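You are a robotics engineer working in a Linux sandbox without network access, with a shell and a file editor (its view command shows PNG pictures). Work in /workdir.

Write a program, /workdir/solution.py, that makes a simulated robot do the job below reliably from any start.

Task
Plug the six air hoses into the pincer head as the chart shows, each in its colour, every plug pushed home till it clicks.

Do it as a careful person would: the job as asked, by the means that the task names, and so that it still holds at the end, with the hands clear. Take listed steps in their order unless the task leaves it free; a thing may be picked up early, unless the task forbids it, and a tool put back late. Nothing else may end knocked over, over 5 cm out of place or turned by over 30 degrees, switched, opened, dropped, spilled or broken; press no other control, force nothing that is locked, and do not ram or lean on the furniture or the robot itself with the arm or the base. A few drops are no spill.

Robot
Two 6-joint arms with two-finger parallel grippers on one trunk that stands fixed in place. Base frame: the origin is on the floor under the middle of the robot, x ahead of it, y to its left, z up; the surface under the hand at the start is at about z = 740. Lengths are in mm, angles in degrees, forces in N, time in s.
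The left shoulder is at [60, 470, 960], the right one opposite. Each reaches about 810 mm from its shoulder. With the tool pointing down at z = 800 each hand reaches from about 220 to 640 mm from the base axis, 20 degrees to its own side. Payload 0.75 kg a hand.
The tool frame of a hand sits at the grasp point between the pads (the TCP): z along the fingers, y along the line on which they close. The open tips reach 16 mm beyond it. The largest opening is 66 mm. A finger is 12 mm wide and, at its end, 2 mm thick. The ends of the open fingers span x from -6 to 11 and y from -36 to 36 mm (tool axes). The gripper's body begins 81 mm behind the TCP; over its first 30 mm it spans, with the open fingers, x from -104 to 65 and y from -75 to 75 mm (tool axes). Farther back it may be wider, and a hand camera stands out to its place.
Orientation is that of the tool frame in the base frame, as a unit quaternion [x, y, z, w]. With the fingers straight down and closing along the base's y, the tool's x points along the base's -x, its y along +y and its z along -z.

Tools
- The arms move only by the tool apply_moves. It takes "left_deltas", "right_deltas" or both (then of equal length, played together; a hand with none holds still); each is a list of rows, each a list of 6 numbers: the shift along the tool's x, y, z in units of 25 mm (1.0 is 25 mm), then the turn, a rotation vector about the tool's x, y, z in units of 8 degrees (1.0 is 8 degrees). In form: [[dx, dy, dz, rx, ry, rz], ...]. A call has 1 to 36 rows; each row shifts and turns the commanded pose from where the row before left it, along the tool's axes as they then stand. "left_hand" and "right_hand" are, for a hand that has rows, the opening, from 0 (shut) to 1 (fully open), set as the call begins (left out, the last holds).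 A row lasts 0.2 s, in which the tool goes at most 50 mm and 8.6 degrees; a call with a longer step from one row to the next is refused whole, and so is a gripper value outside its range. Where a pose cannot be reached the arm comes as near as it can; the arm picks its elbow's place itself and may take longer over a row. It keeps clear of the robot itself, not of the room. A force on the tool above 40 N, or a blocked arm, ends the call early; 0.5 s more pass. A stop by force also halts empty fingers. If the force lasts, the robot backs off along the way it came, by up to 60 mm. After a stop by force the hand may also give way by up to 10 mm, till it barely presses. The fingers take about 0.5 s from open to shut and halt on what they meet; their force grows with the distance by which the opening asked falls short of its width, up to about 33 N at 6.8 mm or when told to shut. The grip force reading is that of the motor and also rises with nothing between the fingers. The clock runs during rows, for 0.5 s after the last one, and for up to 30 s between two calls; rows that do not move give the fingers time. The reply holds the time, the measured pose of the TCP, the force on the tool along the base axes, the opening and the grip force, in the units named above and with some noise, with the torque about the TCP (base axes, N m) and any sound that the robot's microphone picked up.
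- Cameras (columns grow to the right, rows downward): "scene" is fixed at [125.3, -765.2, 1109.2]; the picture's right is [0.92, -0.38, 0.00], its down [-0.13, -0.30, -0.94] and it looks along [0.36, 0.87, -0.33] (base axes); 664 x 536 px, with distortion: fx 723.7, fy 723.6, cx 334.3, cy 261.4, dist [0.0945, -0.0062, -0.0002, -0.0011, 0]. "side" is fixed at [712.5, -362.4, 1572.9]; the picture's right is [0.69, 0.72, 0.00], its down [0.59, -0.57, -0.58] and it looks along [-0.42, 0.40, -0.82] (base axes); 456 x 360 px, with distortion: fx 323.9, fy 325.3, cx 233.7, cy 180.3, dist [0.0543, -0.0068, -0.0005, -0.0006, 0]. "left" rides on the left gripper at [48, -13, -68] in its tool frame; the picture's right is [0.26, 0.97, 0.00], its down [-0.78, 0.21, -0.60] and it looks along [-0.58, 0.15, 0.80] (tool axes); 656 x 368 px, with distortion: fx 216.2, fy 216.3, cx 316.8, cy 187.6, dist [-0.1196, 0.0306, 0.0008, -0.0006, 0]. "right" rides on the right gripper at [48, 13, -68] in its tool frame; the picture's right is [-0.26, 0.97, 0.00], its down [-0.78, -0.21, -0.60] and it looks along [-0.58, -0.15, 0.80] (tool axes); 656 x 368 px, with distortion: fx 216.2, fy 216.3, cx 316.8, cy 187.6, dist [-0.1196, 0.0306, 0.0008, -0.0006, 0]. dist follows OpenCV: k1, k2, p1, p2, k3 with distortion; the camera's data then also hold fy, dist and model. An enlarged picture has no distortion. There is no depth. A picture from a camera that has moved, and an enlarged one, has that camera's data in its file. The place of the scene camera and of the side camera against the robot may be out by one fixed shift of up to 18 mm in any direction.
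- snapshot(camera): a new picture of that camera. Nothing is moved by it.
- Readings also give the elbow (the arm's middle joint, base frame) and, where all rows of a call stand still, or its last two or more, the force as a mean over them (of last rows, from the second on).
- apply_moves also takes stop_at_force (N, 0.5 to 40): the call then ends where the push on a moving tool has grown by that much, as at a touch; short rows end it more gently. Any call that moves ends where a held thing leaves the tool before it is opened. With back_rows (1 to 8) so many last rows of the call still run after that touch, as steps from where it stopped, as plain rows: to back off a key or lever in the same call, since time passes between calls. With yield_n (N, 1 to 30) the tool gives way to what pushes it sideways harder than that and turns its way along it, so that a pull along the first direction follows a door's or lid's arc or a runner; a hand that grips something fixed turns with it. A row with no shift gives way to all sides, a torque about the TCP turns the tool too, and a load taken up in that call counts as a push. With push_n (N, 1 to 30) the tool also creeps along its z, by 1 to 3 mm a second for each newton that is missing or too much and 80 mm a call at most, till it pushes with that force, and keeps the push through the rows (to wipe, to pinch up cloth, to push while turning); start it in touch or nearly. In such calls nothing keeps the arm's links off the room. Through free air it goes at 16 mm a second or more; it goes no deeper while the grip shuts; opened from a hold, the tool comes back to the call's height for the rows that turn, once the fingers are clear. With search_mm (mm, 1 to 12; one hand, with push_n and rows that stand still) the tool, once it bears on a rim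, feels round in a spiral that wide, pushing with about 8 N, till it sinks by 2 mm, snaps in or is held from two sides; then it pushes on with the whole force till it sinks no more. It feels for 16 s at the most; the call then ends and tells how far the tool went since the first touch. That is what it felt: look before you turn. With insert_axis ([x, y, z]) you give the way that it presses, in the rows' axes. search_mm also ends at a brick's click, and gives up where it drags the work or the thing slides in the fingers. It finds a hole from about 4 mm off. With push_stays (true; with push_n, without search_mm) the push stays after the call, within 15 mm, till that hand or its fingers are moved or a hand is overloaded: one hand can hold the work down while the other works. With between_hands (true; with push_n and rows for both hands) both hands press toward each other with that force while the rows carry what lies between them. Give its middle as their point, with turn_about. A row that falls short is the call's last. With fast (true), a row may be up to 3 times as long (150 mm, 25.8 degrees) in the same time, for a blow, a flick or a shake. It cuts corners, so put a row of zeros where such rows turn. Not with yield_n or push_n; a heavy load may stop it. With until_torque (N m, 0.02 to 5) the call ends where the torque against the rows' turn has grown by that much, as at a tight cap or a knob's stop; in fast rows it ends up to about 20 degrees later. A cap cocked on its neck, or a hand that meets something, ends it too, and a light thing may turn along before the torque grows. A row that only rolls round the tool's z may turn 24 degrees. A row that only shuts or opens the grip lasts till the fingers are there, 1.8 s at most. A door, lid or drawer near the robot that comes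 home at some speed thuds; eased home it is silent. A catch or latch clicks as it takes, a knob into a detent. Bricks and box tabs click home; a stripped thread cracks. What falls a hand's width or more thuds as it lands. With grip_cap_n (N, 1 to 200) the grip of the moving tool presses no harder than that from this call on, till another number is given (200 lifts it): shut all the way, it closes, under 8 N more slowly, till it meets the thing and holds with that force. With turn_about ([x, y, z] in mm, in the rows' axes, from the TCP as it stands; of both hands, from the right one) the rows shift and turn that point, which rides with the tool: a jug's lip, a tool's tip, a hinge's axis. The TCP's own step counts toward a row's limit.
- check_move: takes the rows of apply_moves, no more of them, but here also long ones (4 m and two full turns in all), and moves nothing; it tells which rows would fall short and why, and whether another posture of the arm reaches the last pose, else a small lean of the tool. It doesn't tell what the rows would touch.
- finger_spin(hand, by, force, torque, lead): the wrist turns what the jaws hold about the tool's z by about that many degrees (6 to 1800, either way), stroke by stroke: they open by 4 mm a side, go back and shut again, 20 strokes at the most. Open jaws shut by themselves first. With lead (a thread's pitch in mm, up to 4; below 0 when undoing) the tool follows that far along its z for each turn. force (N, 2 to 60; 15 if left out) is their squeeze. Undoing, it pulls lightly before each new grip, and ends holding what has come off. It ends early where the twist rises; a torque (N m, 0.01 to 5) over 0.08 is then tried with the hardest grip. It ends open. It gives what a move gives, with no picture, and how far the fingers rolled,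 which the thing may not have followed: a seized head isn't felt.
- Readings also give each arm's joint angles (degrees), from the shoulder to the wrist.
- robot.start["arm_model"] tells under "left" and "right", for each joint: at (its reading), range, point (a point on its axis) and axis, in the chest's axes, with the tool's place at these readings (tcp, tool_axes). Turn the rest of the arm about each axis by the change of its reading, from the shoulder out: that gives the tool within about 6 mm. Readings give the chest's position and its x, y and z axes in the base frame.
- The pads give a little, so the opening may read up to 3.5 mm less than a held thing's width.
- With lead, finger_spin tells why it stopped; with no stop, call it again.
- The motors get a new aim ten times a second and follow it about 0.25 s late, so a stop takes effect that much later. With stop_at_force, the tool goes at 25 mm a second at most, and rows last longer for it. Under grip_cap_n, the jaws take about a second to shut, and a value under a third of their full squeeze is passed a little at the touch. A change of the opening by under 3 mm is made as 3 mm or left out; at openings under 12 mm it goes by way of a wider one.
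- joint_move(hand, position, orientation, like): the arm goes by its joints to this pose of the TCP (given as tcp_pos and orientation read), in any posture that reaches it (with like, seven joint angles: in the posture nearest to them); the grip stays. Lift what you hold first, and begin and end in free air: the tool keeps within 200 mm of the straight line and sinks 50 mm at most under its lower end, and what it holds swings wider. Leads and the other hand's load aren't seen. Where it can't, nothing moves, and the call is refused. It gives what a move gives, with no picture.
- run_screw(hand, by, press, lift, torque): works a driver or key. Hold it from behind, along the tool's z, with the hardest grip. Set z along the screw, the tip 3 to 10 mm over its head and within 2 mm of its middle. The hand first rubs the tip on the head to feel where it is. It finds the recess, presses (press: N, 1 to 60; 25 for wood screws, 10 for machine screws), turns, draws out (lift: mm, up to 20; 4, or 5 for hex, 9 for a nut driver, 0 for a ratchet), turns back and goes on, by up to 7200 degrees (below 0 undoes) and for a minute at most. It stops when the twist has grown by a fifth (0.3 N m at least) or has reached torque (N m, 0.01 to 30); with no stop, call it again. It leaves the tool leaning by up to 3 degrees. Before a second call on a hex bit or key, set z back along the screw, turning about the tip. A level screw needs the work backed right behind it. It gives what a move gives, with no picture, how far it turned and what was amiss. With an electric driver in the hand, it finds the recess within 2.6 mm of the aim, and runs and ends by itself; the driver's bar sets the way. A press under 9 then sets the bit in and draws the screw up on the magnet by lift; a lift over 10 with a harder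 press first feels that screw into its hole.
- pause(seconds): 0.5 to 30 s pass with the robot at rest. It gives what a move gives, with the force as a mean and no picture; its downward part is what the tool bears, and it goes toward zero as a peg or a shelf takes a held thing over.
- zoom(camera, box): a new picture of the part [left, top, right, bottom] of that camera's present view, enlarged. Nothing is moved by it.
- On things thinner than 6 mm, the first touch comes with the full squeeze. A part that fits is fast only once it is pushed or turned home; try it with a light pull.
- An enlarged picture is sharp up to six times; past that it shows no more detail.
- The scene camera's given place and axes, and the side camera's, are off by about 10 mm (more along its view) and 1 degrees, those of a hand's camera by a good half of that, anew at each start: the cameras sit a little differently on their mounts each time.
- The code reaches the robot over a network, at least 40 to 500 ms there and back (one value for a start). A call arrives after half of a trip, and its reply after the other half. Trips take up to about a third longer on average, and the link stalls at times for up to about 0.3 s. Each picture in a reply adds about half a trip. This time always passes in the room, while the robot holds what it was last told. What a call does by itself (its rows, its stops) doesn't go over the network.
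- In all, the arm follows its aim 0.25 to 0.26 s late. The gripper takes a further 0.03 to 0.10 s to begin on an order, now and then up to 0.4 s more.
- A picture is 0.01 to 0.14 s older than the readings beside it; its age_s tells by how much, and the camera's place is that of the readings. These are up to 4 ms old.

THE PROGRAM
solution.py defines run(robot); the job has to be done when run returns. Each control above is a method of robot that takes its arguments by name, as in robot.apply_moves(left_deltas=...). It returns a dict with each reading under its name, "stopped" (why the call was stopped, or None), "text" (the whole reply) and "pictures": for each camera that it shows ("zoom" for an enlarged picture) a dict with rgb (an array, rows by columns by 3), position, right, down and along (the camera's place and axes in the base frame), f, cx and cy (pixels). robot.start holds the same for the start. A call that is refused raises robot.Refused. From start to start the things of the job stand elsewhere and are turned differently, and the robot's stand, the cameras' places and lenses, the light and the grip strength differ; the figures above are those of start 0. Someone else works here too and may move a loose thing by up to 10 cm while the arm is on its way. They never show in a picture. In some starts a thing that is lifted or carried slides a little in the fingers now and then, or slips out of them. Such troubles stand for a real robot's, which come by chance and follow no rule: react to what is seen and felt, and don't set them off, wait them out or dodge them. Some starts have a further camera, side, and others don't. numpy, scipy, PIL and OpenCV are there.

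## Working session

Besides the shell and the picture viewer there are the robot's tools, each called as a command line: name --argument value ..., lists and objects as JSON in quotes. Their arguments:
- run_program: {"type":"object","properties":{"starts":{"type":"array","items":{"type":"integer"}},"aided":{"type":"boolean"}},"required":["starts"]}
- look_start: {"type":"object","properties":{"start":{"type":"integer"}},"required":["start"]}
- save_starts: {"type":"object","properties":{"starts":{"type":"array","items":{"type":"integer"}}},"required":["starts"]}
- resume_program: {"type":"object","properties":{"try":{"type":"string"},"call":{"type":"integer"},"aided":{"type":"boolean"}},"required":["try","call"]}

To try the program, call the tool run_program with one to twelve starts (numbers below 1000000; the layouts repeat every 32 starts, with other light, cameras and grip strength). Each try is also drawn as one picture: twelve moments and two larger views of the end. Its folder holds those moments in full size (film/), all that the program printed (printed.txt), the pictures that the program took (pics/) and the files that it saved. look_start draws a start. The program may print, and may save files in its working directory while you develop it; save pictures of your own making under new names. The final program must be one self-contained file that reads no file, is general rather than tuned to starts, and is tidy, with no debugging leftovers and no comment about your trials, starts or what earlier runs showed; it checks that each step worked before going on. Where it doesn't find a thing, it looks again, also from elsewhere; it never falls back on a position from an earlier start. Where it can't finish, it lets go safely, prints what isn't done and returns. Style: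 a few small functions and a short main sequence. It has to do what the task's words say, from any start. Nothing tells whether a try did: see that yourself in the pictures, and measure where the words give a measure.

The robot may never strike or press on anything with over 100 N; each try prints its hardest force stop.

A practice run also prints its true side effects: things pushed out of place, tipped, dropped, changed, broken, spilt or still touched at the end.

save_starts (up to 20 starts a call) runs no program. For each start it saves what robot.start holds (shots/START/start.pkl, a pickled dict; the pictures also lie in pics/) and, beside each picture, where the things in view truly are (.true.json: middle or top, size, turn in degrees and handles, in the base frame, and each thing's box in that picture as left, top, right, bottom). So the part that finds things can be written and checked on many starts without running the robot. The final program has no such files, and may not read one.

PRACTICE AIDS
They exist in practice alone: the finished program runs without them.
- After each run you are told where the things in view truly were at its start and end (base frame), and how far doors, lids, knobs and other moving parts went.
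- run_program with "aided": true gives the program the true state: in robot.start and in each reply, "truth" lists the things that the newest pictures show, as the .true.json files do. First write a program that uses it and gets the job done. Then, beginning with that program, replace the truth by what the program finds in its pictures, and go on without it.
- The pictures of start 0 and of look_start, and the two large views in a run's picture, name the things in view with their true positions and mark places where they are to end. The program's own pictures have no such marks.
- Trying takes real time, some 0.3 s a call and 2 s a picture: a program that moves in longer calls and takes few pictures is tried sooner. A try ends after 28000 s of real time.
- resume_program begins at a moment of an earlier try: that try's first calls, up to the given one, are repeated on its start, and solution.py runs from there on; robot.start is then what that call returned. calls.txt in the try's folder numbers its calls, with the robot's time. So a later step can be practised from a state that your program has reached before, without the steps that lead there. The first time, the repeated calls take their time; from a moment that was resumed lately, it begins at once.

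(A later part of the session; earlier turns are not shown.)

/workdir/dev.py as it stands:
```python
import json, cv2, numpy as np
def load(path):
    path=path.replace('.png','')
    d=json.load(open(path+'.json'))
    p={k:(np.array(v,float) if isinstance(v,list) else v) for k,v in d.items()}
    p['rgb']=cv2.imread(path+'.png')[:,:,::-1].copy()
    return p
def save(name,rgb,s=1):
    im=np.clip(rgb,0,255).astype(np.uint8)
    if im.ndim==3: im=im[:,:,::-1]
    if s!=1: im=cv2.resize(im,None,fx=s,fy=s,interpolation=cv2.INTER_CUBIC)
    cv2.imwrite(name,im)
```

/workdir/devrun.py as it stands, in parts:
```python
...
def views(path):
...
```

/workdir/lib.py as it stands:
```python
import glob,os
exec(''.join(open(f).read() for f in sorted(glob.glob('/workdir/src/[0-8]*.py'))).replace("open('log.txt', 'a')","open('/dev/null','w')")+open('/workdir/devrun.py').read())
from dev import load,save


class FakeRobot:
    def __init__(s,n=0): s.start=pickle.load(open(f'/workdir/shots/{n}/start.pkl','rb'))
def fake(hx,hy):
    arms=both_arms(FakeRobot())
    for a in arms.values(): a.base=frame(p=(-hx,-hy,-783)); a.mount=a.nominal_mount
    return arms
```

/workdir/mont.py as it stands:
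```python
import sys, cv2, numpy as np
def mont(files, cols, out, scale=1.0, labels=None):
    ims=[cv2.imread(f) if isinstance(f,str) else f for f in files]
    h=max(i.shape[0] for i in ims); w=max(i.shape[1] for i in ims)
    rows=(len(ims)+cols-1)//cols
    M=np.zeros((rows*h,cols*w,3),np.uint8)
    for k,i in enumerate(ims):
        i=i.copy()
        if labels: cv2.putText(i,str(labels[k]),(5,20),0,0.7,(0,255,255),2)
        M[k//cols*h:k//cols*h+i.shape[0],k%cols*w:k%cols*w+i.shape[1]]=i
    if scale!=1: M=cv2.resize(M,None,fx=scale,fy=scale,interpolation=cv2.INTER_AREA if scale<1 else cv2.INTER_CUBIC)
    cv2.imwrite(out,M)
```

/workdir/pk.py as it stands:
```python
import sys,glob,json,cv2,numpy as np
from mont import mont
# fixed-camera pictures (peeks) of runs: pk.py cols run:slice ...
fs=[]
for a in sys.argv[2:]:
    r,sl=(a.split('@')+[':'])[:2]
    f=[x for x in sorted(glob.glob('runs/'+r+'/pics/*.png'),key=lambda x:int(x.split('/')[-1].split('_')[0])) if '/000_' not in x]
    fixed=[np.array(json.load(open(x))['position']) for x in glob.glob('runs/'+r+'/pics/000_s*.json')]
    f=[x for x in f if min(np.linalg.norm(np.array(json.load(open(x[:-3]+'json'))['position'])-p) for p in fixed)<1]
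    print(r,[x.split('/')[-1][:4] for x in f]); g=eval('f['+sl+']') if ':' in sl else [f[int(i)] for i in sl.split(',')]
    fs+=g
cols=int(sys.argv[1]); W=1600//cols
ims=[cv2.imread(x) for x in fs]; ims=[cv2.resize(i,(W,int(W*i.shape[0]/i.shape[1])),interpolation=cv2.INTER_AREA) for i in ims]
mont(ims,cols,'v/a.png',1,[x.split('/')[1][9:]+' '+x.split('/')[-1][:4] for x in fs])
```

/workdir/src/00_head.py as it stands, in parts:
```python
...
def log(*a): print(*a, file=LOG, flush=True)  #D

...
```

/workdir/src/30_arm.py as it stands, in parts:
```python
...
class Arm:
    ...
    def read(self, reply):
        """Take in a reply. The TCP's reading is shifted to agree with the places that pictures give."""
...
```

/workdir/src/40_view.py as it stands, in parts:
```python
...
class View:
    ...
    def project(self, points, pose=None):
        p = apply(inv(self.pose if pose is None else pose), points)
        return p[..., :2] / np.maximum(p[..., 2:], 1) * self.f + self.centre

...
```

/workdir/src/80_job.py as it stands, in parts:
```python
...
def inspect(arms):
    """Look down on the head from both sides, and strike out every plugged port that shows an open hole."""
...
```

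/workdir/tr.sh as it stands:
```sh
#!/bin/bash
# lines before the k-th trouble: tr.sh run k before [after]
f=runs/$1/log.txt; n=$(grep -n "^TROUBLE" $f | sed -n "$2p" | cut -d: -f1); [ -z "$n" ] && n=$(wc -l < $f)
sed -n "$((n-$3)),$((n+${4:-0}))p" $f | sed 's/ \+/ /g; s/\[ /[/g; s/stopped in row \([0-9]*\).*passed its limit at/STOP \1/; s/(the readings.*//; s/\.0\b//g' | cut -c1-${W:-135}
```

run_program --starts '[34,38,32,39,40,41,42,43,44,48,51,52]' --aided true

```text
start 34: the program ran to its end; ended at 1686 s after 708 calls; force stops 0; side effects: none; picture: runs/045_start34/film.png
truly, at the start (base frame, mm): blue air hose middle [315.0, 229.0, 746.0]; blue hose plug middle [230.0, 178.0, 747.0], turned 140.0 degrees; blue hose plug middle [270.0, 133.0, 747.0], turned 146.0 degrees; red air hose middle [342.0, 248.0, 743.0]; red hose plug middle [366.0, 150.0, 747.0], turned 26.0 degrees; red hose plug middle [405.0, 170.0, 747.0], turned -156.0 degrees; red air hose middle [500.0, 228.0, 743.0]; red hose plug middle [474.0, 130.0, 747.0], turned -2.0 degrees; red hose plug middle [518.0, 129.0, 747.0], turned 177.0 degrees; red air hose middle [271.0, -391.0, 743.0]; red hose plug middle [248.0, -292.0, 747.0], turned 179.0 degrees; red hose plug middle [292.0, -291.0, 747.0], turned 180.0 degrees; blue air hose middle [357.0, -409.0, 743.0]; blue hose plug middle [333.0, -311.0, 747.0], turned 171.0 degrees; blue hose plug middle [377.0, -310.0, 747.0], turned 2.0 degrees; blue air hose middle [503.0, -423.0, 743.0]
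truly, at the end (base frame, mm): blue air hose middle [413.0, -222.0, 844.0]; blue hose plug middle [470.0, -195.0, 791.0], turned 92.0 degrees; blue hose plug middle [338.0, -200.0, 791.0], turned -131.0 degrees; red air hose middle [379.0, -103.0, 885.0]; red hose plug middle [405.0, -100.0, 791.0], turned 113.0 degrees; red hose plug middle [338.0, -80.0, 791.0], turned 87.0 degrees; red air hose middle [385.0, -158.0, 882.0]; red hose plug middle [405.0, -195.0, 791.0], turned 122.0 degrees; red hose plug middle [338.0, -120.0, 791.0], turned 151.0 degrees; red air hose middle [381.0, -19.0, 887.0]; red hose plug middle [405.0, -5.0, 791.0], turned 69.0 degrees; red hose plug middle [338.0, -40.0, 791.0], turned 27.0 degrees; blue air hose middle [402.0, 1.0, 863.0]; blue hose plug middle [470.0, -5.0, 791.0], turned 66.0 degrees; blue hose plug middle [338.0, 0.0, 791.0], turned 9.0 degrees; blue air hose middle [386.0, -104.0, 844.0]

start 38: the program ran to its end; ended at 1636 s after 690 calls; force stops 0; side effects: none; picture: runs/045_start38/film.png
truly, at the start (base frame, mm): blue air hose middle [341.0, 289.0, 743.0]; blue hose plug middle [280.0, 208.0, 747.0], turned -25.0 degrees; blue hose plug middle [320.0, 190.0, 747.0], turned -24.0 degrees; red air hose middle [413.0, 308.0, 743.0]; red hose plug middle [376.0, 214.0, 747.0], turned -8.0 degrees; red hose plug middle [420.0, 207.0, 747.0], turned 172.0 degrees; red air hose middle [531.0, 245.0, 743.0]; red hose plug middle [472.0, 164.0, 747.0], turned -23.0 degrees; red hose plug middle [512.0, 146.0, 747.0], turned 156.0 degrees; red air hose middle [255.0, -331.0, 743.0]; red hose plug middle [254.0, -230.0, 747.0], turned 166.0 degrees; red hose plug middle [298.0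, -239.0, 747.0], turned 167.0 degrees; blue air hose middle [409.0, -411.0, 743.0]; blue hose plug middle [382.0, -314.0, 747.0], turned 172.0 degrees; blue hose plug middle [426.0, -311.0, 747.0], turned 3.0 degrees; blue air hose middle [527.0, -355.0, 743.0]
truly, at the end (base frame, mm): blue air hose middle [411.0, -176.0, 841.0]; blue hose plug middle [470.0, -145.0, 791.0], turned 91.0 degrees; blue hose plug middle [338.0, -150.0, 791.0], turned -108.0 degrees; red air hose middle [385.0, -103.0, 883.0]; red hose plug middle [405.0, -145.0, 791.0], turned 116.0 degrees; red hose plug middle [338.0, -70.0, 791.0], turned -179.0 degrees; red air hose middle [371.0, -62.0, 884.0]; red hose plug middle [405.0, -50.0, 791.0], turned 95.0 degrees; red hose plug middle [338.0, -30.0, 791.0], turned 95.0 degrees; red air hose middle [382.0, 22.0, 887.0]; red hose plug middle [405.0, 44.0, 791.0], turned 63.0 degrees; red hose plug middle [338.0, 10.0, 791.0], turned 4.0 degrees; blue air hose middle [412.0, 48.0, 884.0]; blue hose plug middle [470.0, 45.0, 791.0], turned 68.0 degrees; blue hose plug middle [338.0, 50.0, 791.0], turned -4.0 degrees; blue air hose middle [410.0, -75.0, 882.0]

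start 32: the program ran to its end; ended at 1236 s after 564 calls; force stops 7, the hardest at 46 N; side effects: none; picture: runs/045_start32/film.png
truly, at the start (base frame, mm): blue air hose middle [282.0, 370.0, 743.0]; blue hose plug middle [268.0, 269.0, 747.0], turned 5.0 degrees; blue hose plug middle [312.0, 273.0, 747.0], turned 6.0 degrees; red air hose middle [422.0, 379.0, 743.0]; red hose plug middle [384.0, 285.0, 747.0], turned -9.0 degrees; red hose plug middle [428.0, 278.0, 747.0], turned 170.0 degrees; red air hose middle [524.0, 373.0, 743.0]; red hose plug middle [534.0, 273.0, 747.0], turned 19.0 degrees; red hose plug middle [576.0, 287.0, 747.0], turned -162.0 degrees; red air hose middle [289.0, -278.0, 744.0]; red hose plug middle [231.0, -197.0, 747.0], turned 24.0 degrees; red hose plug middle [269.0, -177.0, 747.0], turned -123.0 degrees; blue air hose middle [322.0, -270.0, 744.0]; blue hose plug middle [333.0, -170.0, 747.0], turned -19.0 degrees; blue hose plug middle [376.0, -183.0, 747.0], turned -20.0 degrees; blue air hose middle [503.0, -278.0, 743.0]
truly, at the end (base frame, mm): blue air hose middle [282.0, 370.0, 743.0]; blue hose plug middle [268.0, 269.0, 747.0], turned 5.0 degrees; blue hose plug middle [312.0, 273.0, 747.0], turned 6.0 degrees; red air hose middle [391.0, 74.0, 883.0]; red hose plug middle [405.0, 50.0, 791.0], turned 102.0 degrees; red hose plug middle [338.0, 70.0, 791.0], turned 96.0 degrees; red air hose middle [524.0, 373.0, 743.0]; red hose plug middle [534.0, 273.0, 747.0], turned 19.0 degrees; red hose plug middle [576.0, 287.0, 747.0], turned -162.0 degrees; red air hose middle [344.0, 194.0, 830.0]; red hose plug middle [405.0, 145.0, 792.0], turned 78.0 degrees; red hose plug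 middle [316.0, 107.0, 789.0], turned -1.0 degrees; blue air hose middle [384.0, 107.0, 856.0]; blue hose plug middle [469.0, 145.0, 796.0], turned 110.0 degrees; blue hose plug middle [337.0, 23.0, 789.0], turned 146.0 degrees; blue air hose middle [394.0, 58.0, 850.0]
Trouble: stopped in row 22 (left hand): the force on the tool passed its limit at 40 N (the readings are from after the stop).
Trouble: the plug did not enter port 4.
Trouble: stopped in row 7 (right hand): the force on the tool passed its limit at 40 N (the readings are from after the stop).
Trouble: stopped in row 7 (right hand): the force on the tool passed its limit at 40 N (the readings are from after the stop).
Trouble: stopped in row 7 (right hand): the force on the tool passed its limit at 46 N (the readings are from after the stop).
Trouble: stopped in row 7 (right hand): the force on the tool passed its limit at 42 N (the readings are from after the stop).
Trouble: stopped in row 7 (right hand): the force on the tool passed its limit at 40 N (the readings are from after the stop).
Trouble: stopped in row 7 (right hand): the force on the tool passed its limit at 40 N (the readings are from after the stop).
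Not done: the hose from port 1 to LEFT blue.
Not done: the hose from port 4 to RIGHT red.
Not done: the hose from port 6 to RIGHT blue.

start 39: the program ran to its end; ended at 1559 s after 675 calls; force stops 0; side effects: none; picture: runs/045_start39/film.png
truly, at the start (base frame, mm): blue air hose middle [282.0, 346.0, 743.0]; blue hose plug middle [222.0, 264.0, 747.0], turned -23.0 degrees; blue hose plug middle [262.0, 246.0, 747.0], turned -23.0 degrees; red air hose middle [391.0, 386.0, 743.0]; red hose plug middle [325.0, 309.0, 747.0], turned -27.0 degrees; red hose plug middle [364.0, 289.0, 747.0], turned 152.0 degrees; red air hose middle [566.0, 342.0, 743.0]; red hose plug middle [497.0, 268.0, 747.0], turned -30.0 degrees; red hose plug middle [535.0, 246.0, 747.0], turned 149.0 degrees; red air hose middle [291.0, -246.0, 743.0]; red hose plug middle [264.0, -148.0, 747.0], turned -179.0 degrees; red hose plug middle [308.0, -146.0, 747.0], turned -178.0 degrees; blue air hose middle [383.0, -296.0, 743.0]; blue hose plug middle [379.0, -195.0, 747.0], turned 159.0 degrees; blue hose plug middle [422.0, -203.0, 747.0], turned -10.0 degrees; blue air hose middle [497.0, -282.0, 743.0]
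truly, at the end (base frame, mm): blue air hose middle [411.0, -47.0, 884.0]; blue hose plug middle [470.0, -45.0, 791.0], turned 118.0 degrees; blue hose plug middle [338.0, -50.0, 791.0], turned -172.0 degrees; red air hose middle [375.0, 38.0, 883.0]; red hose plug middle [405.0, 50.0, 791.0], turned 112.0 degrees; red hose plug middle [338.0, 70.0, 791.0], turned 99.0 degrees; red air hose middle [385.0, -2.0, 883.0]; red hose plug middle [405.0, -44.0, 791.0], turned 103.0 degrees; red hose plug middle [338.0, 30.0, 791.0], turned -171.0 degrees; red air hose middle [375.0, 132.0, 888.0]; red hose plug middle [405.0, 145.0, 791.0], turned 77.0 degrees; red hose plug middle [338.0, 110.0, 791.0], turned 30.0 degrees; blue air hose middle [413.0, 139.0, 882.0]; blue hose plug middle [470.0, 144.0, 791.0], turned 74.0 degrees; blue hose plug middle [338.0, 150.0, 791.0], turned -54.0 degrees; blue air hose middle [409.0, 25.0, 882.0]

start 40: the program ran to its end; ended at 1867 s after 705 calls; force stops 0; side effects: none; picture: runs/045_start40/film.png
truly, at the start (base frame, mm): blue air hose middle [312.0, 242.0, 743.0]; blue hose plug middle [267.0, 151.0, 747.0], turned -13.0 degrees; blue hose plug middle [310.0, 140.0, 747.0], turned -13.0 degrees; red air hose middle [461.0, 306.0, 743.0]; red hose plug middle [403.0, 223.0, 747.0], turned -22.0 degrees; red hose plug middle [444.0, 206.0, 747.0], turned 157.0 degrees; red air hose middle [634.0, 308.0, 743.0]; red hose plug middle [573.0, 228.0, 747.0], turned -24.0 degrees; red hose plug middle [612.0, 209.0, 747.0], turned 155.0 degrees; red air hose middle [275.0, -347.0, 743.0]; red hose plug middle [316.0, -255.0, 747.0], turned 141.0 degrees; red hose plug middle [352.0, -281.0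, 747.0], turned 143.0 degrees; blue air hose middle [383.0, -296.0, 743.0]; blue hose plug middle [385.0, -195.0, 747.0], turned 162.0 degrees; blue hose plug middle [427.0, -207.0, 747.0], turned -16.0 degrees; blue air hose middle [651.0, -296.0, 743.0]
truly, at the end (base frame, mm): blue air hose middle [450.0, 44.0, 850.0]; blue hose plug middle [520.0, 95.0, 791.0], turned 91.0 degrees; blue hose plug middle [388.0, 100.0, 791.0], turned -10.0 degrees; red air hose middle [434.0, -38.0, 861.0]; red hose plug middle [455.0, 0.0, 791.0], turned 93.0 degrees; red hose plug middle [388.0, 20.0, 791.0], turned 91.0 degrees; red air hose middle [442.0, 27.0, 851.0]; red hose plug middle [455.0, 95.0, 791.0], turned 115.0 degrees; red hose plug middle [388.0, 60.0, 791.0], turned 39.0 degrees; red air hose middle [448.0, -17.0, 857.0]; red hose plug middle [455.0, -95.0, 791.0], turned 74.0 degrees; red hose plug middle [388.0, -20.0, 791.0], turned 93.0 degrees; blue air hose middle [446.0, 7.0, 866.0]; blue hose plug middle [520.0, 0.0, 791.0], turned 79.0 degrees; blue hose plug middle [388.0, -60.0, 791.0], turned 90.0 degrees; blue air hose middle [454.0, -47.0, 853.0]

start 41: the program ran to its end; ended at 1651 s after 688 calls; force stops 0; side effects: none; picture: runs/045_start41/film.png
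truly, at the start (base frame, mm): blue air hose middle [350.0, 261.0, 743.0]; blue hose plug middle [364.0, 160.0, 747.0], turned 21.0 degrees; blue hose plug middle [406.0, 176.0, 747.0], turned 22.0 degrees; red air hose middle [468.0, 237.0, 743.0]; red hose plug middle [447.0, 138.0, 747.0], turned 1.0 degrees; red hose plug middle [491.0, 138.0, 747.0], turned -180.0 degrees; red air hose middle [628.0, 237.0, 743.0]; red hose plug middle [551.0, 172.0, 747.0], turned -37.0 degrees; red hose plug middle [585.0, 146.0, 747.0], turned 142.0 degrees; red air hose middle [404.0, -395.0, 743.0]; red hose plug middle [350.0, -310.0, 747.0], turned -159.0 degrees; red hose plug middle [391.0, -294.0, 747.0], turned -169.0 degrees; blue air hose middle [464.0, -343.0, 743.0]; blue hose plug middle [465.0, -242.0, 747.0], turned -11.0 degrees; blue hose plug middle [508.0, -252.0, 747.0], turned -13.0 degrees; blue air hose middle [542.0, -406.0, 743.0]
truly, at the end (base frame, mm): blue air hose middle [511.0, -128.0, 880.0]; blue hose plug middle [570.0, -145.0, 791.0], turned 97.0 degrees; blue hose plug middle [438.0, -150.0, 791.0], turned -139.0 degrees; red air hose middle [477.0, -111.0, 885.0]; red hose plug middle [505.0, -145.0, 791.0], turned 108.0 degrees; red hose plug middle [438.0, -70.0, 791.0], turned 153.0 degrees; red air hose middle [468.0, -83.0, 870.0]; red hose plug middle [505.0, -50.0, 791.0], turned 70.0 degrees; red hose plug middle [438.0, -30.0, 791.0], turned 110.0 degrees; red air hose middle [483.0, 22.0, 886.0]; red hose plug middle [505.0, 45.0, 791.0], turned 86.0 degrees; red hose plug middle [438.0, 10.0, 791.0], turned -14.0 degrees; blue air hose middle [488.0, -30.0, 843.0]; blue hose plug middle [570.0, -50.0, 791.0], turned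 80.0 degrees; blue hose plug middle [438.0, -110.0, 791.0], turned 102.0 degrees; blue air hose middle [512.0, 51.0, 884.0]

start 42: the program ran to its end; ended at 1622 s after 659 calls; force stops 0; side effects: none; picture: runs/045_start42/film.png
truly, at the start (base frame, mm): blue air hose middle [277.0, 378.0, 746.0]; blue hose plug middle [248.0, 285.0, 747.0], turned 171.0 degrees; blue hose plug middle [296.0, 282.0, 747.0], turned -165.0 degrees; red air hose middle [379.0, 351.0, 743.0]; red hose plug middle [375.0, 250.0, 747.0], turned 7.0 degrees; red hose plug middle [418.0, 257.0, 747.0], turned -169.0 degrees; red air hose middle [518.0, 328.0, 743.0]; red hose plug middle [531.0, 228.0, 747.0], turned 21.0 degrees; red hose plug middle [572.0, 243.0, 747.0], turned -160.0 degrees; red air hose middle [263.0, -331.0, 743.0]; red hose plug middle [214.0, -242.0, 747.0], turned -165.0 degrees; red hose plug middle [257.0, -230.0, 747.0], turned -164.0 degrees; blue air hose middle [341.0, -334.0, 743.0]; blue hose plug middle [352.0, -234.0, 747.0], turned 155.0 degrees; blue hose plug middle [394.0, -249.0, 747.0], turned -19.0 degrees; blue air hose middle [522.0, -297.0, 743.0]
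truly, at the end (base frame, mm): blue air hose middle [398.0, -56.0, 861.0]; blue hose plug middle [470.0, -95.0, 791.0], turned -97.0 degrees; blue hose plug middle [338.0, -100.0, 791.0], turned 2.0 degrees; red air hose middle [388.0, -52.0, 882.0]; red hose plug middle [405.0, -95.0, 791.0], turned 115.0 degrees; red hose plug middle [338.0, -20.0, 791.0], turned -174.0 degrees; red air hose middle [375.0, 1.0, 886.0]; red hose plug middle [405.0, 0.0, 791.0], turned 103.0 degrees; red hose plug middle [338.0, 20.0, 791.0], turned 89.0 degrees; red air hose middle [383.0, 74.0, 887.0]; red hose plug middle [405.0, 95.0, 791.0], turned 65.0 degrees; red hose plug middle [338.0, 60.0, 791.0], turned 10.0 degrees; blue air hose middle [413.0, 104.0, 884.0]; blue hose plug middle [470.0, 94.0, 791.0], turned 62.0 degrees; blue hose plug middle [338.0, 100.0, 791.0], turned 18.0 degrees; blue air hose middle [405.0, -12.0, 878.0]

start 43: the program ran to its end; ended at 1698 s after 668 calls; force stops 0; side effects: none; picture: runs/045_start43/film.png
truly, at the start (base frame, mm): blue air hose middle [358.0, 268.0, 745.0]; blue hose plug middle [313.0, 175.0, 747.0], turned -14.0 degrees; blue hose plug middle [355.0, 169.0, 747.0], turned -14.0 degrees; red air hose middle [417.0, 267.0, 744.0]; red hose plug middle [408.0, 170.0, 747.0], turned 8.0 degrees; red hose plug middle [452.0, 169.0, 747.0], turned 10.0 degrees; red air hose middle [563.0, 280.0, 743.0]; red hose plug middle [527.0, 186.0, 747.0], turned -8.0 degrees; red hose plug middle [570.0, 179.0, 747.0], turned 171.0 degrees; red air hose middle [323.0, -391.0, 743.0]; red hose plug middle [292.0, -294.0, 747.0], turned -177.0 degrees; red hose plug middle [336.0, -290.0, 747.0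], turned -176.0 degrees; blue air hose middle [411.0, -343.0, 743.0]; blue hose plug middle [383.0, -246.0, 747.0], turned 173.0 degrees; blue hose plug middle [427.0, -244.0, 747.0], turned 4.0 degrees; blue air hose middle [512.0, -402.0, 743.0]
truly, at the end (base frame, mm): blue air hose middle [460.0, -129.0, 881.0]; blue hose plug middle [520.0, -145.0, 791.0], turned 92.0 degrees; blue hose plug middle [388.0, -150.0, 791.0], turned -125.0 degrees; red air hose middle [431.0, -75.0, 875.0]; red hose plug middle [455.0, -50.0, 791.0], turned 94.0 degrees; red hose plug middle [388.0, -30.0, 791.0], turned 102.0 degrees; red air hose middle [424.0, -117.0, 884.0]; red hose plug middle [455.0, -145.0, 791.0], turned 99.0 degrees; red hose plug middle [388.0, -70.0, 791.0], turned 173.0 degrees; red air hose middle [435.0, 16.0, 885.0]; red hose plug middle [455.0, 45.0, 791.0], turned 78.0 degrees; red hose plug middle [388.0, 10.0, 791.0], turned -11.0 degrees; blue air hose middle [462.0, 51.0, 884.0]; blue hose plug middle [520.0, 45.0, 791.0], turned 75.0 degrees; blue hose plug middle [388.0, 50.0, 791.0], turned 8.0 degrees; blue air hose middle [448.0, -53.0, 876.0]

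start 44: the program ran to its end; ended at 1733 s after 757 calls; force stops 1, the hardest at 40 N; side effects: none; picture: runs/045_start44/film.png
truly, at the start (base frame, mm): blue air hose middle [264.0, 339.0, 743.0]; blue hose plug middle [213.0, 251.0, 747.0], turned -17.0 degrees; blue hose plug middle [255.0, 238.0, 747.0], turned -17.0 degrees; red air hose middle [344.0, 348.0, 743.0]; red hose plug middle [319.0, 250.0, 747.0], turned -1.0 degrees; red hose plug middle [363.0, 249.0, 747.0], turned 178.0 degrees; red air hose middle [559.0, 351.0, 743.0]; red hose plug middle [482.0, 286.0, 747.0], turned -37.0 degrees; red hose plug middle [516.0, 260.0, 747.0], turned 142.0 degrees; red air hose middle [239.0, -252.0, 743.0]; red hose plug middle [210.0, -154.0, 747.0], turned -178.0 degrees; red hose plug middle [254.0, -152.0, 747.0], turned -177.0 degrees; blue air hose middle [332.0, -299.0, 743.0]; blue hose plug middle [323.0, -199.0, 747.0], turned 162.0 degrees; blue hose plug middle [367.0, -205.0, 747.0], turned -7.0 degrees; blue air hose middle [542.0, -284.0, 743.0]
truly, at the end (base frame, mm): blue air hose middle [411.0, -44.0, 884.0]; blue hose plug middle [470.0, -45.0, 791.0], turned 112.0 degrees; blue hose plug middle [338.0, -50.0, 791.0], turned -171.0 degrees; red air hose middle [384.0, -1.0, 884.0]; red hose plug middle [405.0, -45.0, 791.0], turned 106.0 degrees; red hose plug middle [338.0, 30.0, 791.0], turned 173.0 degrees; red air hose middle [381.0, 20.0, 871.0]; red hose plug middle [405.0, 50.0, 791.0], turned 101.0 degrees; red hose plug middle [338.0, 70.0, 791.0], turned 89.0 degrees; red air hose middle [368.0, 121.0, 886.0]; red hose plug middle [405.0, 145.0, 791.0], turned 66.0 degrees; red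 hose plug middle [338.0, 110.0, 791.0], turned 44.0 degrees; blue air hose middle [405.0, 115.0, 872.0]; blue hose plug middle [470.0, 144.0, 791.0], turned 66.0 degrees; blue hose plug middle [338.0, 150.0, 791.0], turned -70.0 degrees; blue air hose middle [404.0, 39.0, 879.0]
Trouble: stopped in row 22 (left hand): the force on the tool passed its limit at 40 N (the readings are from after the stop).
Trouble: the plug did not stay in port 4.

start 48: the program ran to its end; ended at 1666 s after 726 calls; force stops 0; side effects: none; picture: runs/045_start48/film.png
truly, at the start (base frame, mm): blue air hose middle [308.0, 423.0, 743.0]; blue hose plug middle [273.0, 328.0, 747.0], turned -7.0 degrees; blue hose plug middle [316.0, 322.0, 747.0], turned -7.0 degrees; red air hose middle [407.0, 416.0, 743.0]; red hose plug middle [367.0, 324.0, 747.0], turned -11.0 degrees; red hose plug middle [410.0, 315.0, 747.0], turned 168.0 degrees; red air hose middle [482.0, 396.0, 743.0]; red hose plug middle [499.0, 297.0, 747.0], turned 26.0 degrees; red hose plug middle [540.0, 313.0, 747.0], turned -158.0 degrees; red air hose middle [271.0, -202.0, 743.0]; red hose plug middle [209.0, -122.0, 747.0], turned -157.0 degrees; red hose plug middle [248.0, -103.0, 747.0], turned -156.0 degrees; blue air hose middle [381.0, -206.0, 743.0]; blue hose plug middle [383.0, -105.0, 747.0], turned 156.0 degrees; blue hose plug middle [426.0, -115.0, 747.0], turned -13.0 degrees; blue air hose middle [493.0, -235.0, 743.0]
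truly, at the end (base frame, mm): blue air hose middle [411.0, 5.0, 884.0]; blue hose plug middle [470.0, 5.0, 791.0], turned 110.0 degrees; blue hose plug middle [338.0, 0.0, 791.0], turned -167.0 degrees; red air hose middle [381.0, 48.0, 885.0]; red hose plug middle [405.0, 6.0, 791.0], turned 115.0 degrees; red hose plug middle [338.0, 80.0, 791.0], turned 179.0 degrees; red air hose middle [381.0, 75.0, 876.0]; red hose plug middle [405.0, 100.0, 791.0], turned 102.0 degrees; red hose plug middle [338.0, 120.0, 791.0], turned 97.0 degrees; red air hose middle [388.0, 161.0, 882.0]; red hose plug middle [405.0, 195.0, 791.0], turned 63.0 degrees; red hose plug middle [338.0, 160.0, 791.0], turned -29.0 degrees; blue air hose middle [411.0, 174.0, 878.0]; blue hose plug middle [470.0, 194.0, 791.0], turned 72.0 degrees; blue hose plug middle [338.0, 200.0, 791.0], turned -72.0 degrees; blue air hose middle [403.0, 86.0, 880.0]

start 51: the program ran to its end; ended at 1629 s after 659 calls; force stops 0; side effects: none; picture: runs/045_start51/film.png
truly, at the start (base frame, mm): blue air hose middle [350.0, 334.0, 744.0]; blue hose plug middle [298.0, 249.0, 747.0], turned 159.0 degrees; blue hose plug middle [331.0, 235.0, 747.0], turned 162.0 degrees; red air hose middle [394.0, 299.0, 744.0]; red hose plug middle [430.0, 206.0, 747.0], turned 33.0 degrees; red hose plug middle [468.0, 228.0, 747.0], turned 35.0 degrees; red air hose middle [626.0, 287.0, 743.0]; red hose plug middle [573.0, 202.0, 747.0], turned -19.0 degrees; red hose plug middle [614.0, 187.0, 747.0], turned 160.0 degrees; red air hose middle [361.0, -339.0, 743.0]; red hose plug middle [333.0, -241.0, 747.0], turned -179.0 degrees; red hose plug middle [377.0, -239.0,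 747.0], turned -178.0 degrees; blue air hose middle [469.0, -351.0, 743.0]; blue hose plug middle [423.0, -261.0, 747.0], turned -176.0 degrees; blue hose plug middle [466.0, -250.0, 747.0], turned 15.0 degrees; blue air hose middle [552.0, -295.0, 743.0]
truly, at the end (base frame, mm): blue air hose middle [455.0, 60.0, 869.0]; blue hose plug middle [520.0, 95.0, 791.0], turned 76.0 degrees; blue hose plug middle [388.0, 100.0, 791.0], turned 171.0 degrees; red air hose middle [435.0, -61.0, 882.0]; red hose plug middle [455.0, -95.0, 791.0], turned 83.0 degrees; red hose plug middle [388.0, -20.0, 791.0], turned 176.0 degrees; red air hose middle [442.0, 51.0, 876.0]; red hose plug middle [455.0, 95.0, 791.0], turned 114.0 degrees; red hose plug middle [388.0, 60.0, 791.0], turned 44.0 degrees; red air hose middle [441.0, 35.0, 881.0]; red hose plug middle [455.0, 0.0, 791.0], turned 76.0 degrees; red hose plug middle [388.0, 20.0, 791.0], turned 19.0 degrees; blue air hose middle [452.0, -52.0, 864.0]; blue hose plug middle [520.0, -95.0, 791.0], turned 85.0 degrees; blue hose plug middle [388.0, -100.0, 791.0], turned 114.0 degrees; blue air hose middle [449.0, 2.0, 869.0]

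start 52: the program ran to its end; ended at 1859 s after 701 calls; force stops 0; side effects: none; picture: runs/045_start52/film.png
truly, at the start (base frame, mm): blue air hose middle [227.0, 268.0, 743.0]; blue hose plug middle [207.0, 168.0, 747.0], turned 2.0 degrees; blue hose plug middle [251.0, 169.0, 747.0], turned 2.0 degrees; red air hose middle [374.0, 362.0, 743.0]; red hose plug middle [318.0, 278.0, 747.0], turned -21.0 degrees; red hose plug middle [359.0, 263.0, 747.0], turned 158.0 degrees; red air hose middle [512.0, 358.0, 743.0]; red hose plug middle [471.0, 266.0, 747.0], turned -11.0 degrees; red hose plug middle [514.0, 257.0, 747.0], turned 168.0 degrees; red air hose middle [312.0, -276.0, 743.0]; red hose plug middle [260.0, -189.0, 747.0], turned -163.0 degrees; red hose plug middle [302.0, -175.0, 747.0], turned -162.0 degrees; blue air hose middle [383.0, -251.0, 743.0]; blue hose plug middle [381.0, -150.0, 747.0], turned 163.0 degrees; blue hose plug middle [424.0, -159.0, 747.0], turned -11.0 degrees; blue air hose middle [466.0, -248.0, 743.0]
truly, at the end (base frame, mm): blue air hose middle [411.0, -49.0, 885.0]; blue hose plug middle [470.0, -44.0, 791.0], turned 113.0 degrees; blue hose plug middle [338.0, -50.0, 791.0], turned 178.0 degrees; red air hose middle [384.0, -4.0, 883.0]; red hose plug middle [405.0, -45.0, 791.0], turned 115.0 degrees; red hose plug middle [338.0, 30.0, 791.0], turned 178.0 degrees; red air hose middle [373.0, 41.0, 884.0]; red hose plug middle [405.0, 50.0, 791.0], turned 103.0 degrees; red hose plug middle [338.0, 70.0, 791.0], turned 103.0 degrees; red air hose middle [379.0, 133.0, 887.0]; red hose plug middle [405.0, 145.0, 791.0], turned 73.0 degrees; red hose plug middle [338.0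, 110.0, 791.0], turned 26.0 degrees; blue air hose middle [412.0, 138.0, 880.0]; blue hose plug middle [470.0, 145.0, 791.0], turned 45.0 degrees; blue hose plug middle [338.0, 150.0, 791.0], turned -87.0 degrees; blue air hose middle [408.0, 30.0, 881.0]
```

```bash
cd /workdir && cat > fin.py <<'E'
# fin.py run : the last inspection view of each try, sounds, hole contrasts
import sys,re
from lib import *
from mont import mont
ims=[];names=[]
for d in sorted(glob.glob('runs/'+sys.argv[1]+'_*')):
    L=open(d+'/log.txt').read(); ins=re.findall(r'^inspect.*',L,re.M)
    print(d[5:],'snap',len({m for m in re.findall(r' (\d+\.\d) p .*heard: snap',L)}),'pop',L.count('heard: pop'),'thud',L.count('heard: thud'),'max plugged',max(map(float,re.findall(r'\*([\d.]+)',' '.join(ins))),default=0),'SNAG',L.count('SNAG'),'PECK',L.count('PECK'),'stands',min(map(float,re.findall(r'^stands.* ([-\d.]+)$',L,re.M))))
    v=[x for x in views(d[5:]) if x[0]=='inspect'][-1][1]; c=v.project(np.array([66,0,15.])).astype(int)
    ims.append(cv2.resize(cv2.getRectSubPix(v.rgb,(240,240),(float(c[0]),float(c[1]))),None,fx=1.65,fy=1.65,interpolation=cv2.INTER_CUBIC)[:,:,::-1].copy()); names.append(d[14:])
mont(ims,4,'v/a.png',1,names)
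E
python3 fin.py 045; ./tr.sh 045_start32 1 12 6; ./tr.sh 045_start44 1 8 30 | sed 's/stops so far.*//'
```

```text
045_start32 snap 6 pop 1 thud 0 max plugged 1.0 SNAG 2 PECK 7 stands 0.51
045_start34 snap 12 pop 0 thud 0 max plugged 1.1 SNAG 0 PECK 0 stands 0.35
045_start38 snap 12 pop 0 thud 0 max plugged 1.0 SNAG 0 PECK 0 stands 0.48
045_start39 snap 12 pop 0 thud 0 max plugged 1.1 SNAG 0 PECK 0 stands 0.48
045_start40 snap 12 pop 0 thud 0 max plugged 1.1 SNAG 0 PECK 0 stands 0.48
045_start41 snap 12 pop 0 thud 0 max plugged 1.0 SNAG 0 PECK 0 stands 0.47
045_start42 snap 12 pop 0 thud 0 max plugged 1.0 SNAG 0 PECK 0 stands 0.49
045_start43 snap 12 pop 0 thud 0 max plugged 1.1 SNAG 0 PECK 0 stands 0.49
045_start44 snap 12 pop 0 thud 0 max plugged 1.2 SNAG 2 PECK 0 stands 0.13
045_start48 snap 12 pop 0 thud 0 max plugged 1.1 SNAG 0 PECK 0 stands 0.46
045_start51 snap 12 pop 0 thud 0 max plugged 1.0 SNAG 0 PECK 0 stands 0.46
045_start52 snap 12 pop 0 thud 0 max plugged 1.0 SNAG 0 PECK 1 stands 0.48
 l 966 p [131.7 99.3 32.1] e [7.5 -6.7 19.2] F [-4. 3. 17.9] q [23 39 95 69 48 -119] w 12.2 
 press 12 sunk 2.9 [-0.1 -0. 0. ] 0
 l 967.4 p [131.6 99.2 32. ] e [0.2 -0.5 -0.1] F [-3.5 2.7 4.3] q [23 39 95 69 48 -119] w 12.2 
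 press 0 sunk 3.1 [-0. 0. 0.] 0
started [-0. 0. -7.4]
 l 968.7 p [131.7 99.7 31.7] e [0.1 0.5 -0.3] F [-0.9 1.3 2.6] q [23 39 95 69 48 -119] w 28.1 
 l 970.5 p [127.6 141.1 88.4] e [-3.8 -4.1 -12.4] F [6.3 -2.2 -4. ] q [18 30 98 62 55 -114] w 28.1 
stands [-0.1 -1.4 -1.3] 0.52
PORT 4 right 30 54 970.5
route left 21 lift 14 0 0
 r 975.7 p [-39.5 -45.7 164.1] e [5.9 0.6 -3. ] F [-1. -3.1 -1.5] q [74 20 99 -53 37 78] w 12.5 STOP 22 40 N 
 l 975.7 p [-49.9 68.2 179.7] e [52.8 35.6 -53.1] F [1.7 1.7 -2.9] q [45 0 120 45 37 -69] w 28.9 STOP 22 40 N 
TROUBLE STOP 22 40 N 
 l 976.9 p [-48.3 49. 175.7] e [-0. 4.1 -4. ] F [-1.2 6.4 -2.6] q [47 2 117 43 36 -66] w 31.9 stops so far: 1, the hardest at 40 N
 l 979 p [-52.4 -7.4 266.2] e [-7.4 -5.7 -3.5] F [-0.6 -0.3 -2.6] q [49 0 111 68 35 -82] w 29.3 heard: pop stops so far: 1, the hardest
 r 980.1 p [-20.8 -33.6 167.7] e [-1.5 -0.6 2.8] F [-2.9 -7. 0.1] q [72 22 94 -50 37 74] w 12.5 stops so far: 1, the hardest at 40 N
 r 982.4 p [22.4 -15. 228.8] e [1.7 -6.1 -26.1] F [-6.1 -16.9 -11.8] q [71 23 91 -75 37 89] w 12.5 stops so far: 1, the hardest at 40 N
SNAG
 r 983.3 p [22.6 -15.2 222.4] e [0.2 -0.2 -6.4] F [-4.3 -6.8 -4.2] q [71 23 91 -74 37 89] w 12.5 stops so far: 1, the hardest at 40 N
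started [-1.2 -0.7 -6.8]
 l 948.3 p [129.4 95.8 31.8] e [-0.9 0.2 -0.1] F [-1.7 0.4 -0.1] q [24 37 99 71 45 -122] w 27.5 
 l 950 p [126.8 138.8 91.1] e [-0.8 -1.9 -10.5] F [5.1 -2.1 -3.7] q [19 28 102 63 52 -116] w 27.5 
stands [-0.6 -0.9 0.2] 0.51
PORT 4 right 30 54 950
route left 21 lift 18 18 0
 r 955.3 p [-37.2 -46.4 165.5] e [8.6 0. -1.2] F [-1.7 -5.2 -2. ] q [74 20 98 -53 37 77] w 12.5 STOP 22 40 N 
 l 955.3 p [-56.7 72.6 184.9] e [44.3 25.8 -48.1] F [-1.7 1.5 1.7] q [46 -3 123 48 37 -72] w 27.5 STOP 22 40 N 
TROUBLE STOP 22 40 N 
 l 956.6 p [-57.2 52.7 180.8] e [-1.5 3.4 -4.1] F [-3.8 4.9 -0.2] q [48 0 120 46 36 -69] w 30.5 
 l 958.6 p [-51.1 2.6 264.4] e [2.5 -0.1 -10.5] F [0.5 -0.5 -2.2] q [49 -1 114 71 35 -85] w 30.5 
 r 959.8 p [-16.8 -34. 169.5] e [-0.1 -0.3 3.4] F [-3.2 -7.3 -1.2] q [72 23 93 -51 37 73] w 12.5 
 r 961.5 p [21.9 -15.7 229. ] e [-1.5 -5.9 -27.1] F [-7.9 -19. -12.3] q [71 23 89 -75 37 88] w 12.5 
SNAG
 r 962.5 p [22. -16.3 223.5] e [0.2 -0.6 -5.5] F [-3.7 -9.4 -3.5] q [71 23 89 -74 37 87] w 12.5 
 r 964.5 p [-50.3 -53.6 165.3] e [6.4 4.2 -0.8] F [1.9 7.4 -2.4] q [75 18 101 -56 38 82] w 12.5 
 r 966.5 p [-90.2 -86.5 241.1] e [6.6 -4.7 -15. ] F [7.1 7.9 -10.7] q [76 10 90 -25 60 52] w 12.5 
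SNAG
 r 967.5 p [-86.9 -88.2 238.7] e [3.3 -1.7 -2.4] F [5.2 7.2 -4.1] q [75 10 91 -25 60 52] w 12.5 
 r 969.3 p [-35.6 -58.5 179.7] e [-9.2 4.4 13.6] F [-0.4 0.3 2. ] q [73 16 100 -52 36 76] w 12.5 
 r 971.1 p [-7.5 -98.4 238.6] e [-1.6 -1.2 -17.5] F [-0.3 -0.9 -3.7] q [67 9 98 -39 41 57] w 12.5 
PORT 4 right 30 54 971.1
 r 973.8 p [-40. -48.3 180.9] e [5.8 -1.9 14.1] F [-0.3 -3. 1.4] q [75 18 98 -57 39 83] w 12.5 
 l 973.8 p [-99.7 46.5 227.3] e [1.3 -0.3 -5.7] F [4.3 -4. -0.4] q [52 -8 122 50 37 -72] w 30.5 
held [9.4 -0.2 3.5] tip [24.5 -0.5 18.1] ang 44 -0.8 [0.13, 0.17, 0.17]
 r 978.8 p [-38.7 -37.9 44.7] e [-3.2 2.5 0.5] F [-2. -4. 3.1] q [74 34 100 -77 30 107] w 12.5 
 r 981.1 p [19.9 -8.9 41.8] e [-0.9 -0.9 -2.4] F [-3.8 -6.8 1.9] q [68 41 86 -65 28 91] w 12.5 
 r 983.1 p [11.1 -15. 40.9] e [7.7 2.9 7.7] F [1.5 0.8 2.9] q [69 40 90 -72 28 99] w 12.5 
 r 985.1 p [3.6 -18.4 33.4] e [0.1 -0.4 0.2] F [0.4 1.5 2. ] q [70 40 91 -71 28 98] w 12.5 
above [0. -0.4 3.2]
 r 986.6 p [2.2 -18.9 24.6] e [-1.2 -1. -2.6] F [-0.1 -1.5 2.5] q [70 41 91 -73 28 100] w 12.5 
 r 988 p [1.7 -19.9 20.2] e [1.3 2.1 3.9] F [0.2 0.6 3.9] q [70 42 91 -74 28 101] w 12.5 
 press 4 sunk 4.4 [0. 0. 0.] 0
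 r 989.4 p [1.8 -19.6 20.1] e [-0.4 -0.7 -0.1] F [-0.7 -1.8 3.4] q [70 42 91 -74 28 101] w 12.5 
 press 0 sunk 4.5 [0. 0. 0.] 0
 r 990.8 p [1.8 -19.7 20.1] e [0. -0. 0.] F [-0.5 -2.1 3.9] q [70 42 91 -74 28 102] w 12.5 
 press 0 sunk -0 [0. 0. 0.] 0
started [-1.5 -2. -10.1]
 r 992.1 p [0.1 -17.5 19.9] e [-1.8 2.2 -0.2] F [-0.3 -1. 2.7] q [70 42 91 -75 28 102] w 27.5 
```

View /workdir/v/a.png

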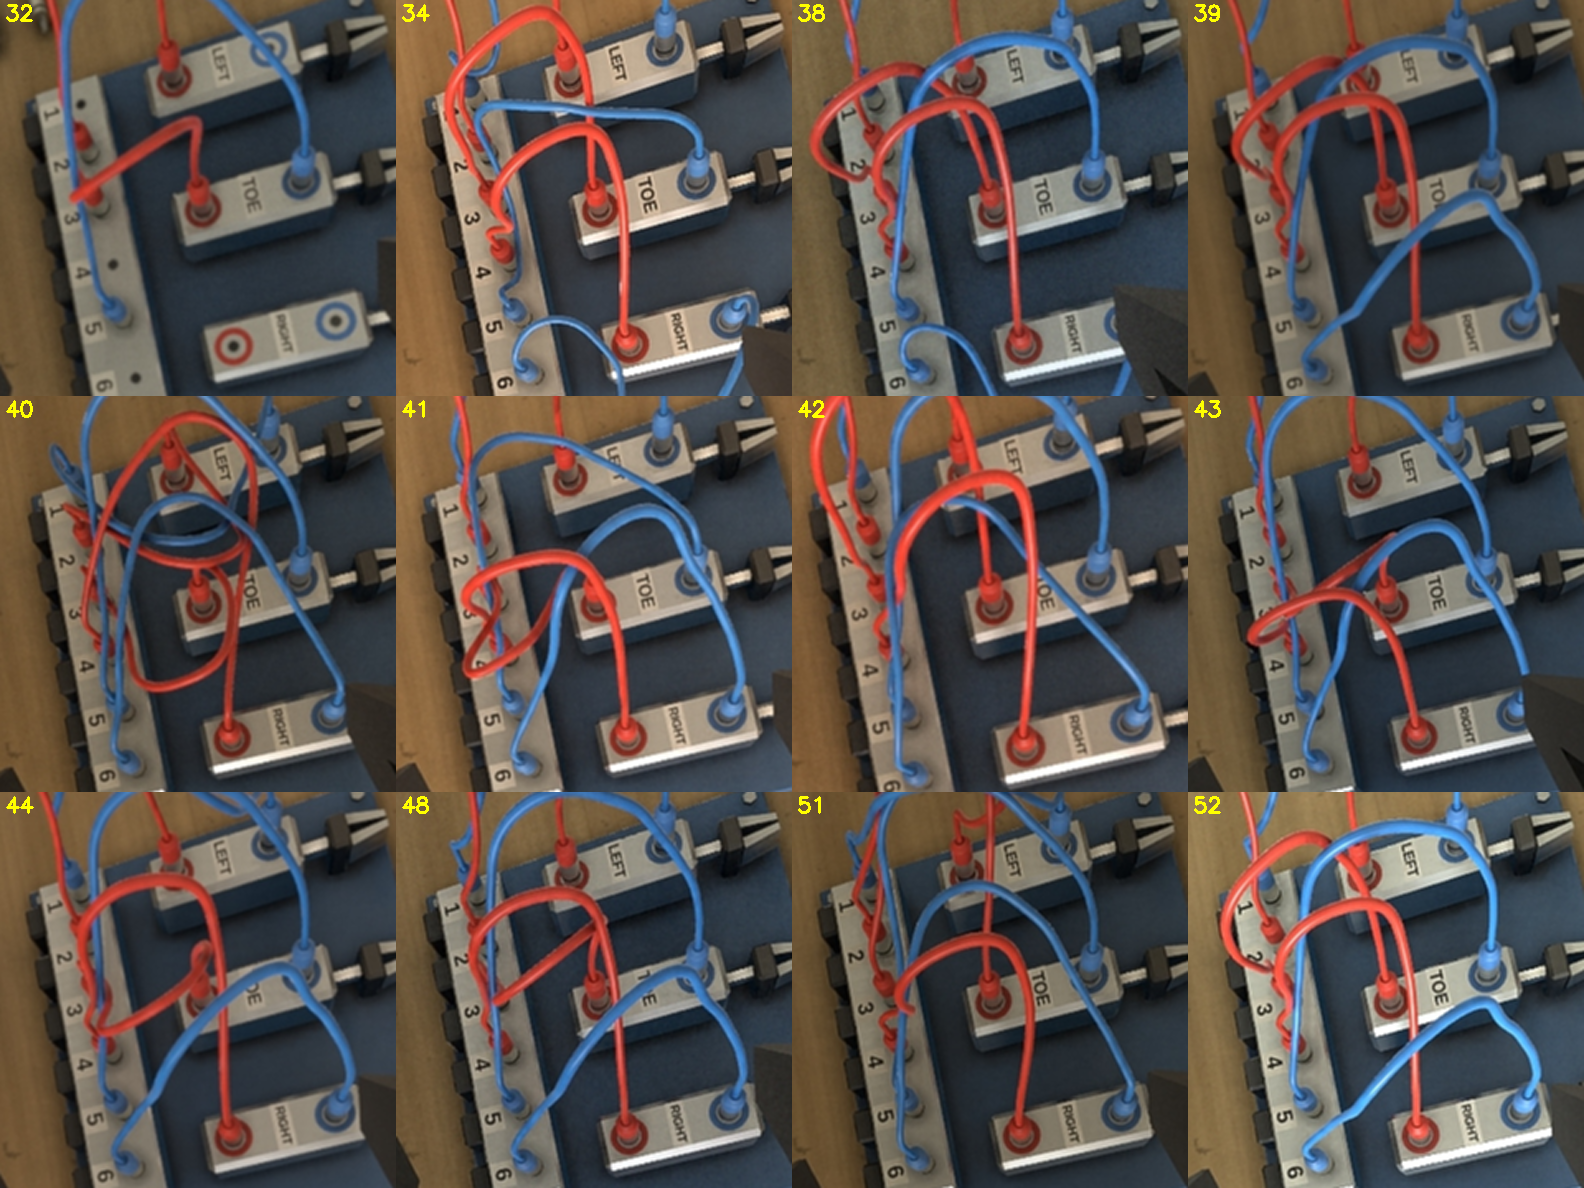

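```bash
cd /workdir && python3 pk.py 2 045_start32@3,4 045_start44@3,4; grep -h -A3 "^PORT 4 right" runs/045_start{39,48,52}/log.txt runs/043_start{1,31,4,5}/log.txt | grep -A3 "PORT 4 right [123]0" | grep "^   l \|PORT" | sed 's/ \+/ /g' | cut -c1-100 | head -30
```

```text
045_start32 ['211_', '314_', '418_', '471_', '551_', '563_', '572_', '581_', '593_', '602_', '611_']
045_start44 ['209_', '314_', '416_', '461_', '487_', '622_', '722_', '819_']
PORT 4 right 30 56 944.5
 l 950.5 p [-100.1 37.9 231.9] e [2.4 0.2 2.5] F [ 4.6 -4.4 -0.2] q [ 53 -7 120 48 37 -70] w 28.4 
PORT 4 right 20 58 1268.1
PORT 4 right 30 51 765.4
 l 770.1 p [-93. 45.1 233.3] e [ 1.8 4.4 -0.9] F [ 3.5 -1.5 -1.1] q [ 44 -17 130 51 42 -77] w 27.5 
PORT 4 right 30 53 1052.8
 l 1057.9 p [-92.6 45.2 236.9] e [2.3 4.5 2.6] F [ 4.1 -2.5 -0.1] q [ 44 -17 129 51 42 -76] w 27.5 
PORT 4 right 20 54 1379.0
PORT 4 right 10 54 1149.5
 l 1156.4 p [-80.5 68.1 232.5] e [1.8 3.1 0.9] F [ 4.2 -2.7 -0.6] q [ 39 -2 114 53 61 -95] w 27.4 
PORT 4 right 20 55 894.4
 l 900.5 p [-88. 63.6 233.4] e [-0.7 7.6 -5. ] F [-0.5 0.5 -3.6] q [ 25 2 110 53 64 -95] w 27.5 
PORT 4 right 20 50 1218.1
 l 1224.6 p [-85.7 60.9 242. ] e [1.5 5. 3.6] F [ 6. -2.5 1. ] q [ 26 1 109 52 64 -95] w 27.5 
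PORT 4 right 20 49 780.8
 l 786.4 p [-88.9 57.7 234. ] e [ 0.6 4.1 -5.2] F [ 0.8 -0.1 -3.3] q [ 35 -6 118 52 57 -91] w 27.4 
PORT 4 right 20 49 1083.2
 l 1089.2 p [-85.9 56. 240.6] e [3.6 2.4 1.3] F [ 5.2 -2.3 -0.1] q [ 35 -6 117 52 58 -91] w 27.4 
PORT 4 right 10 46 946.4
 l 952.8 p [-70. 67.5 241.4] e [4.7 3.2 2.8] F [ 5.3 -3.4 -0.5] q [ 35 6 102 51 66 -94] w 27.6 
PORT 4 right 20 48 1253.5
PORT 4 right 10 47 746.9
 l 753.1 p [-75. 85.3 229.8] e [ 0.3 6.3 -4.3] F [-0.3 0.8 -3.7] q [ 29 12 96 51 72 -97] w 27.5 
PORT 4 right 20 47 1039.6
 l 1045.7 p [-87. 66.8 236.4] e [4.4 2.4 2.2] F [ 6.4 -3.7 0.2] q [ 33 7 102 51 59 -89] w 27.5 
PORT 4 right 20 49 1365.2
```

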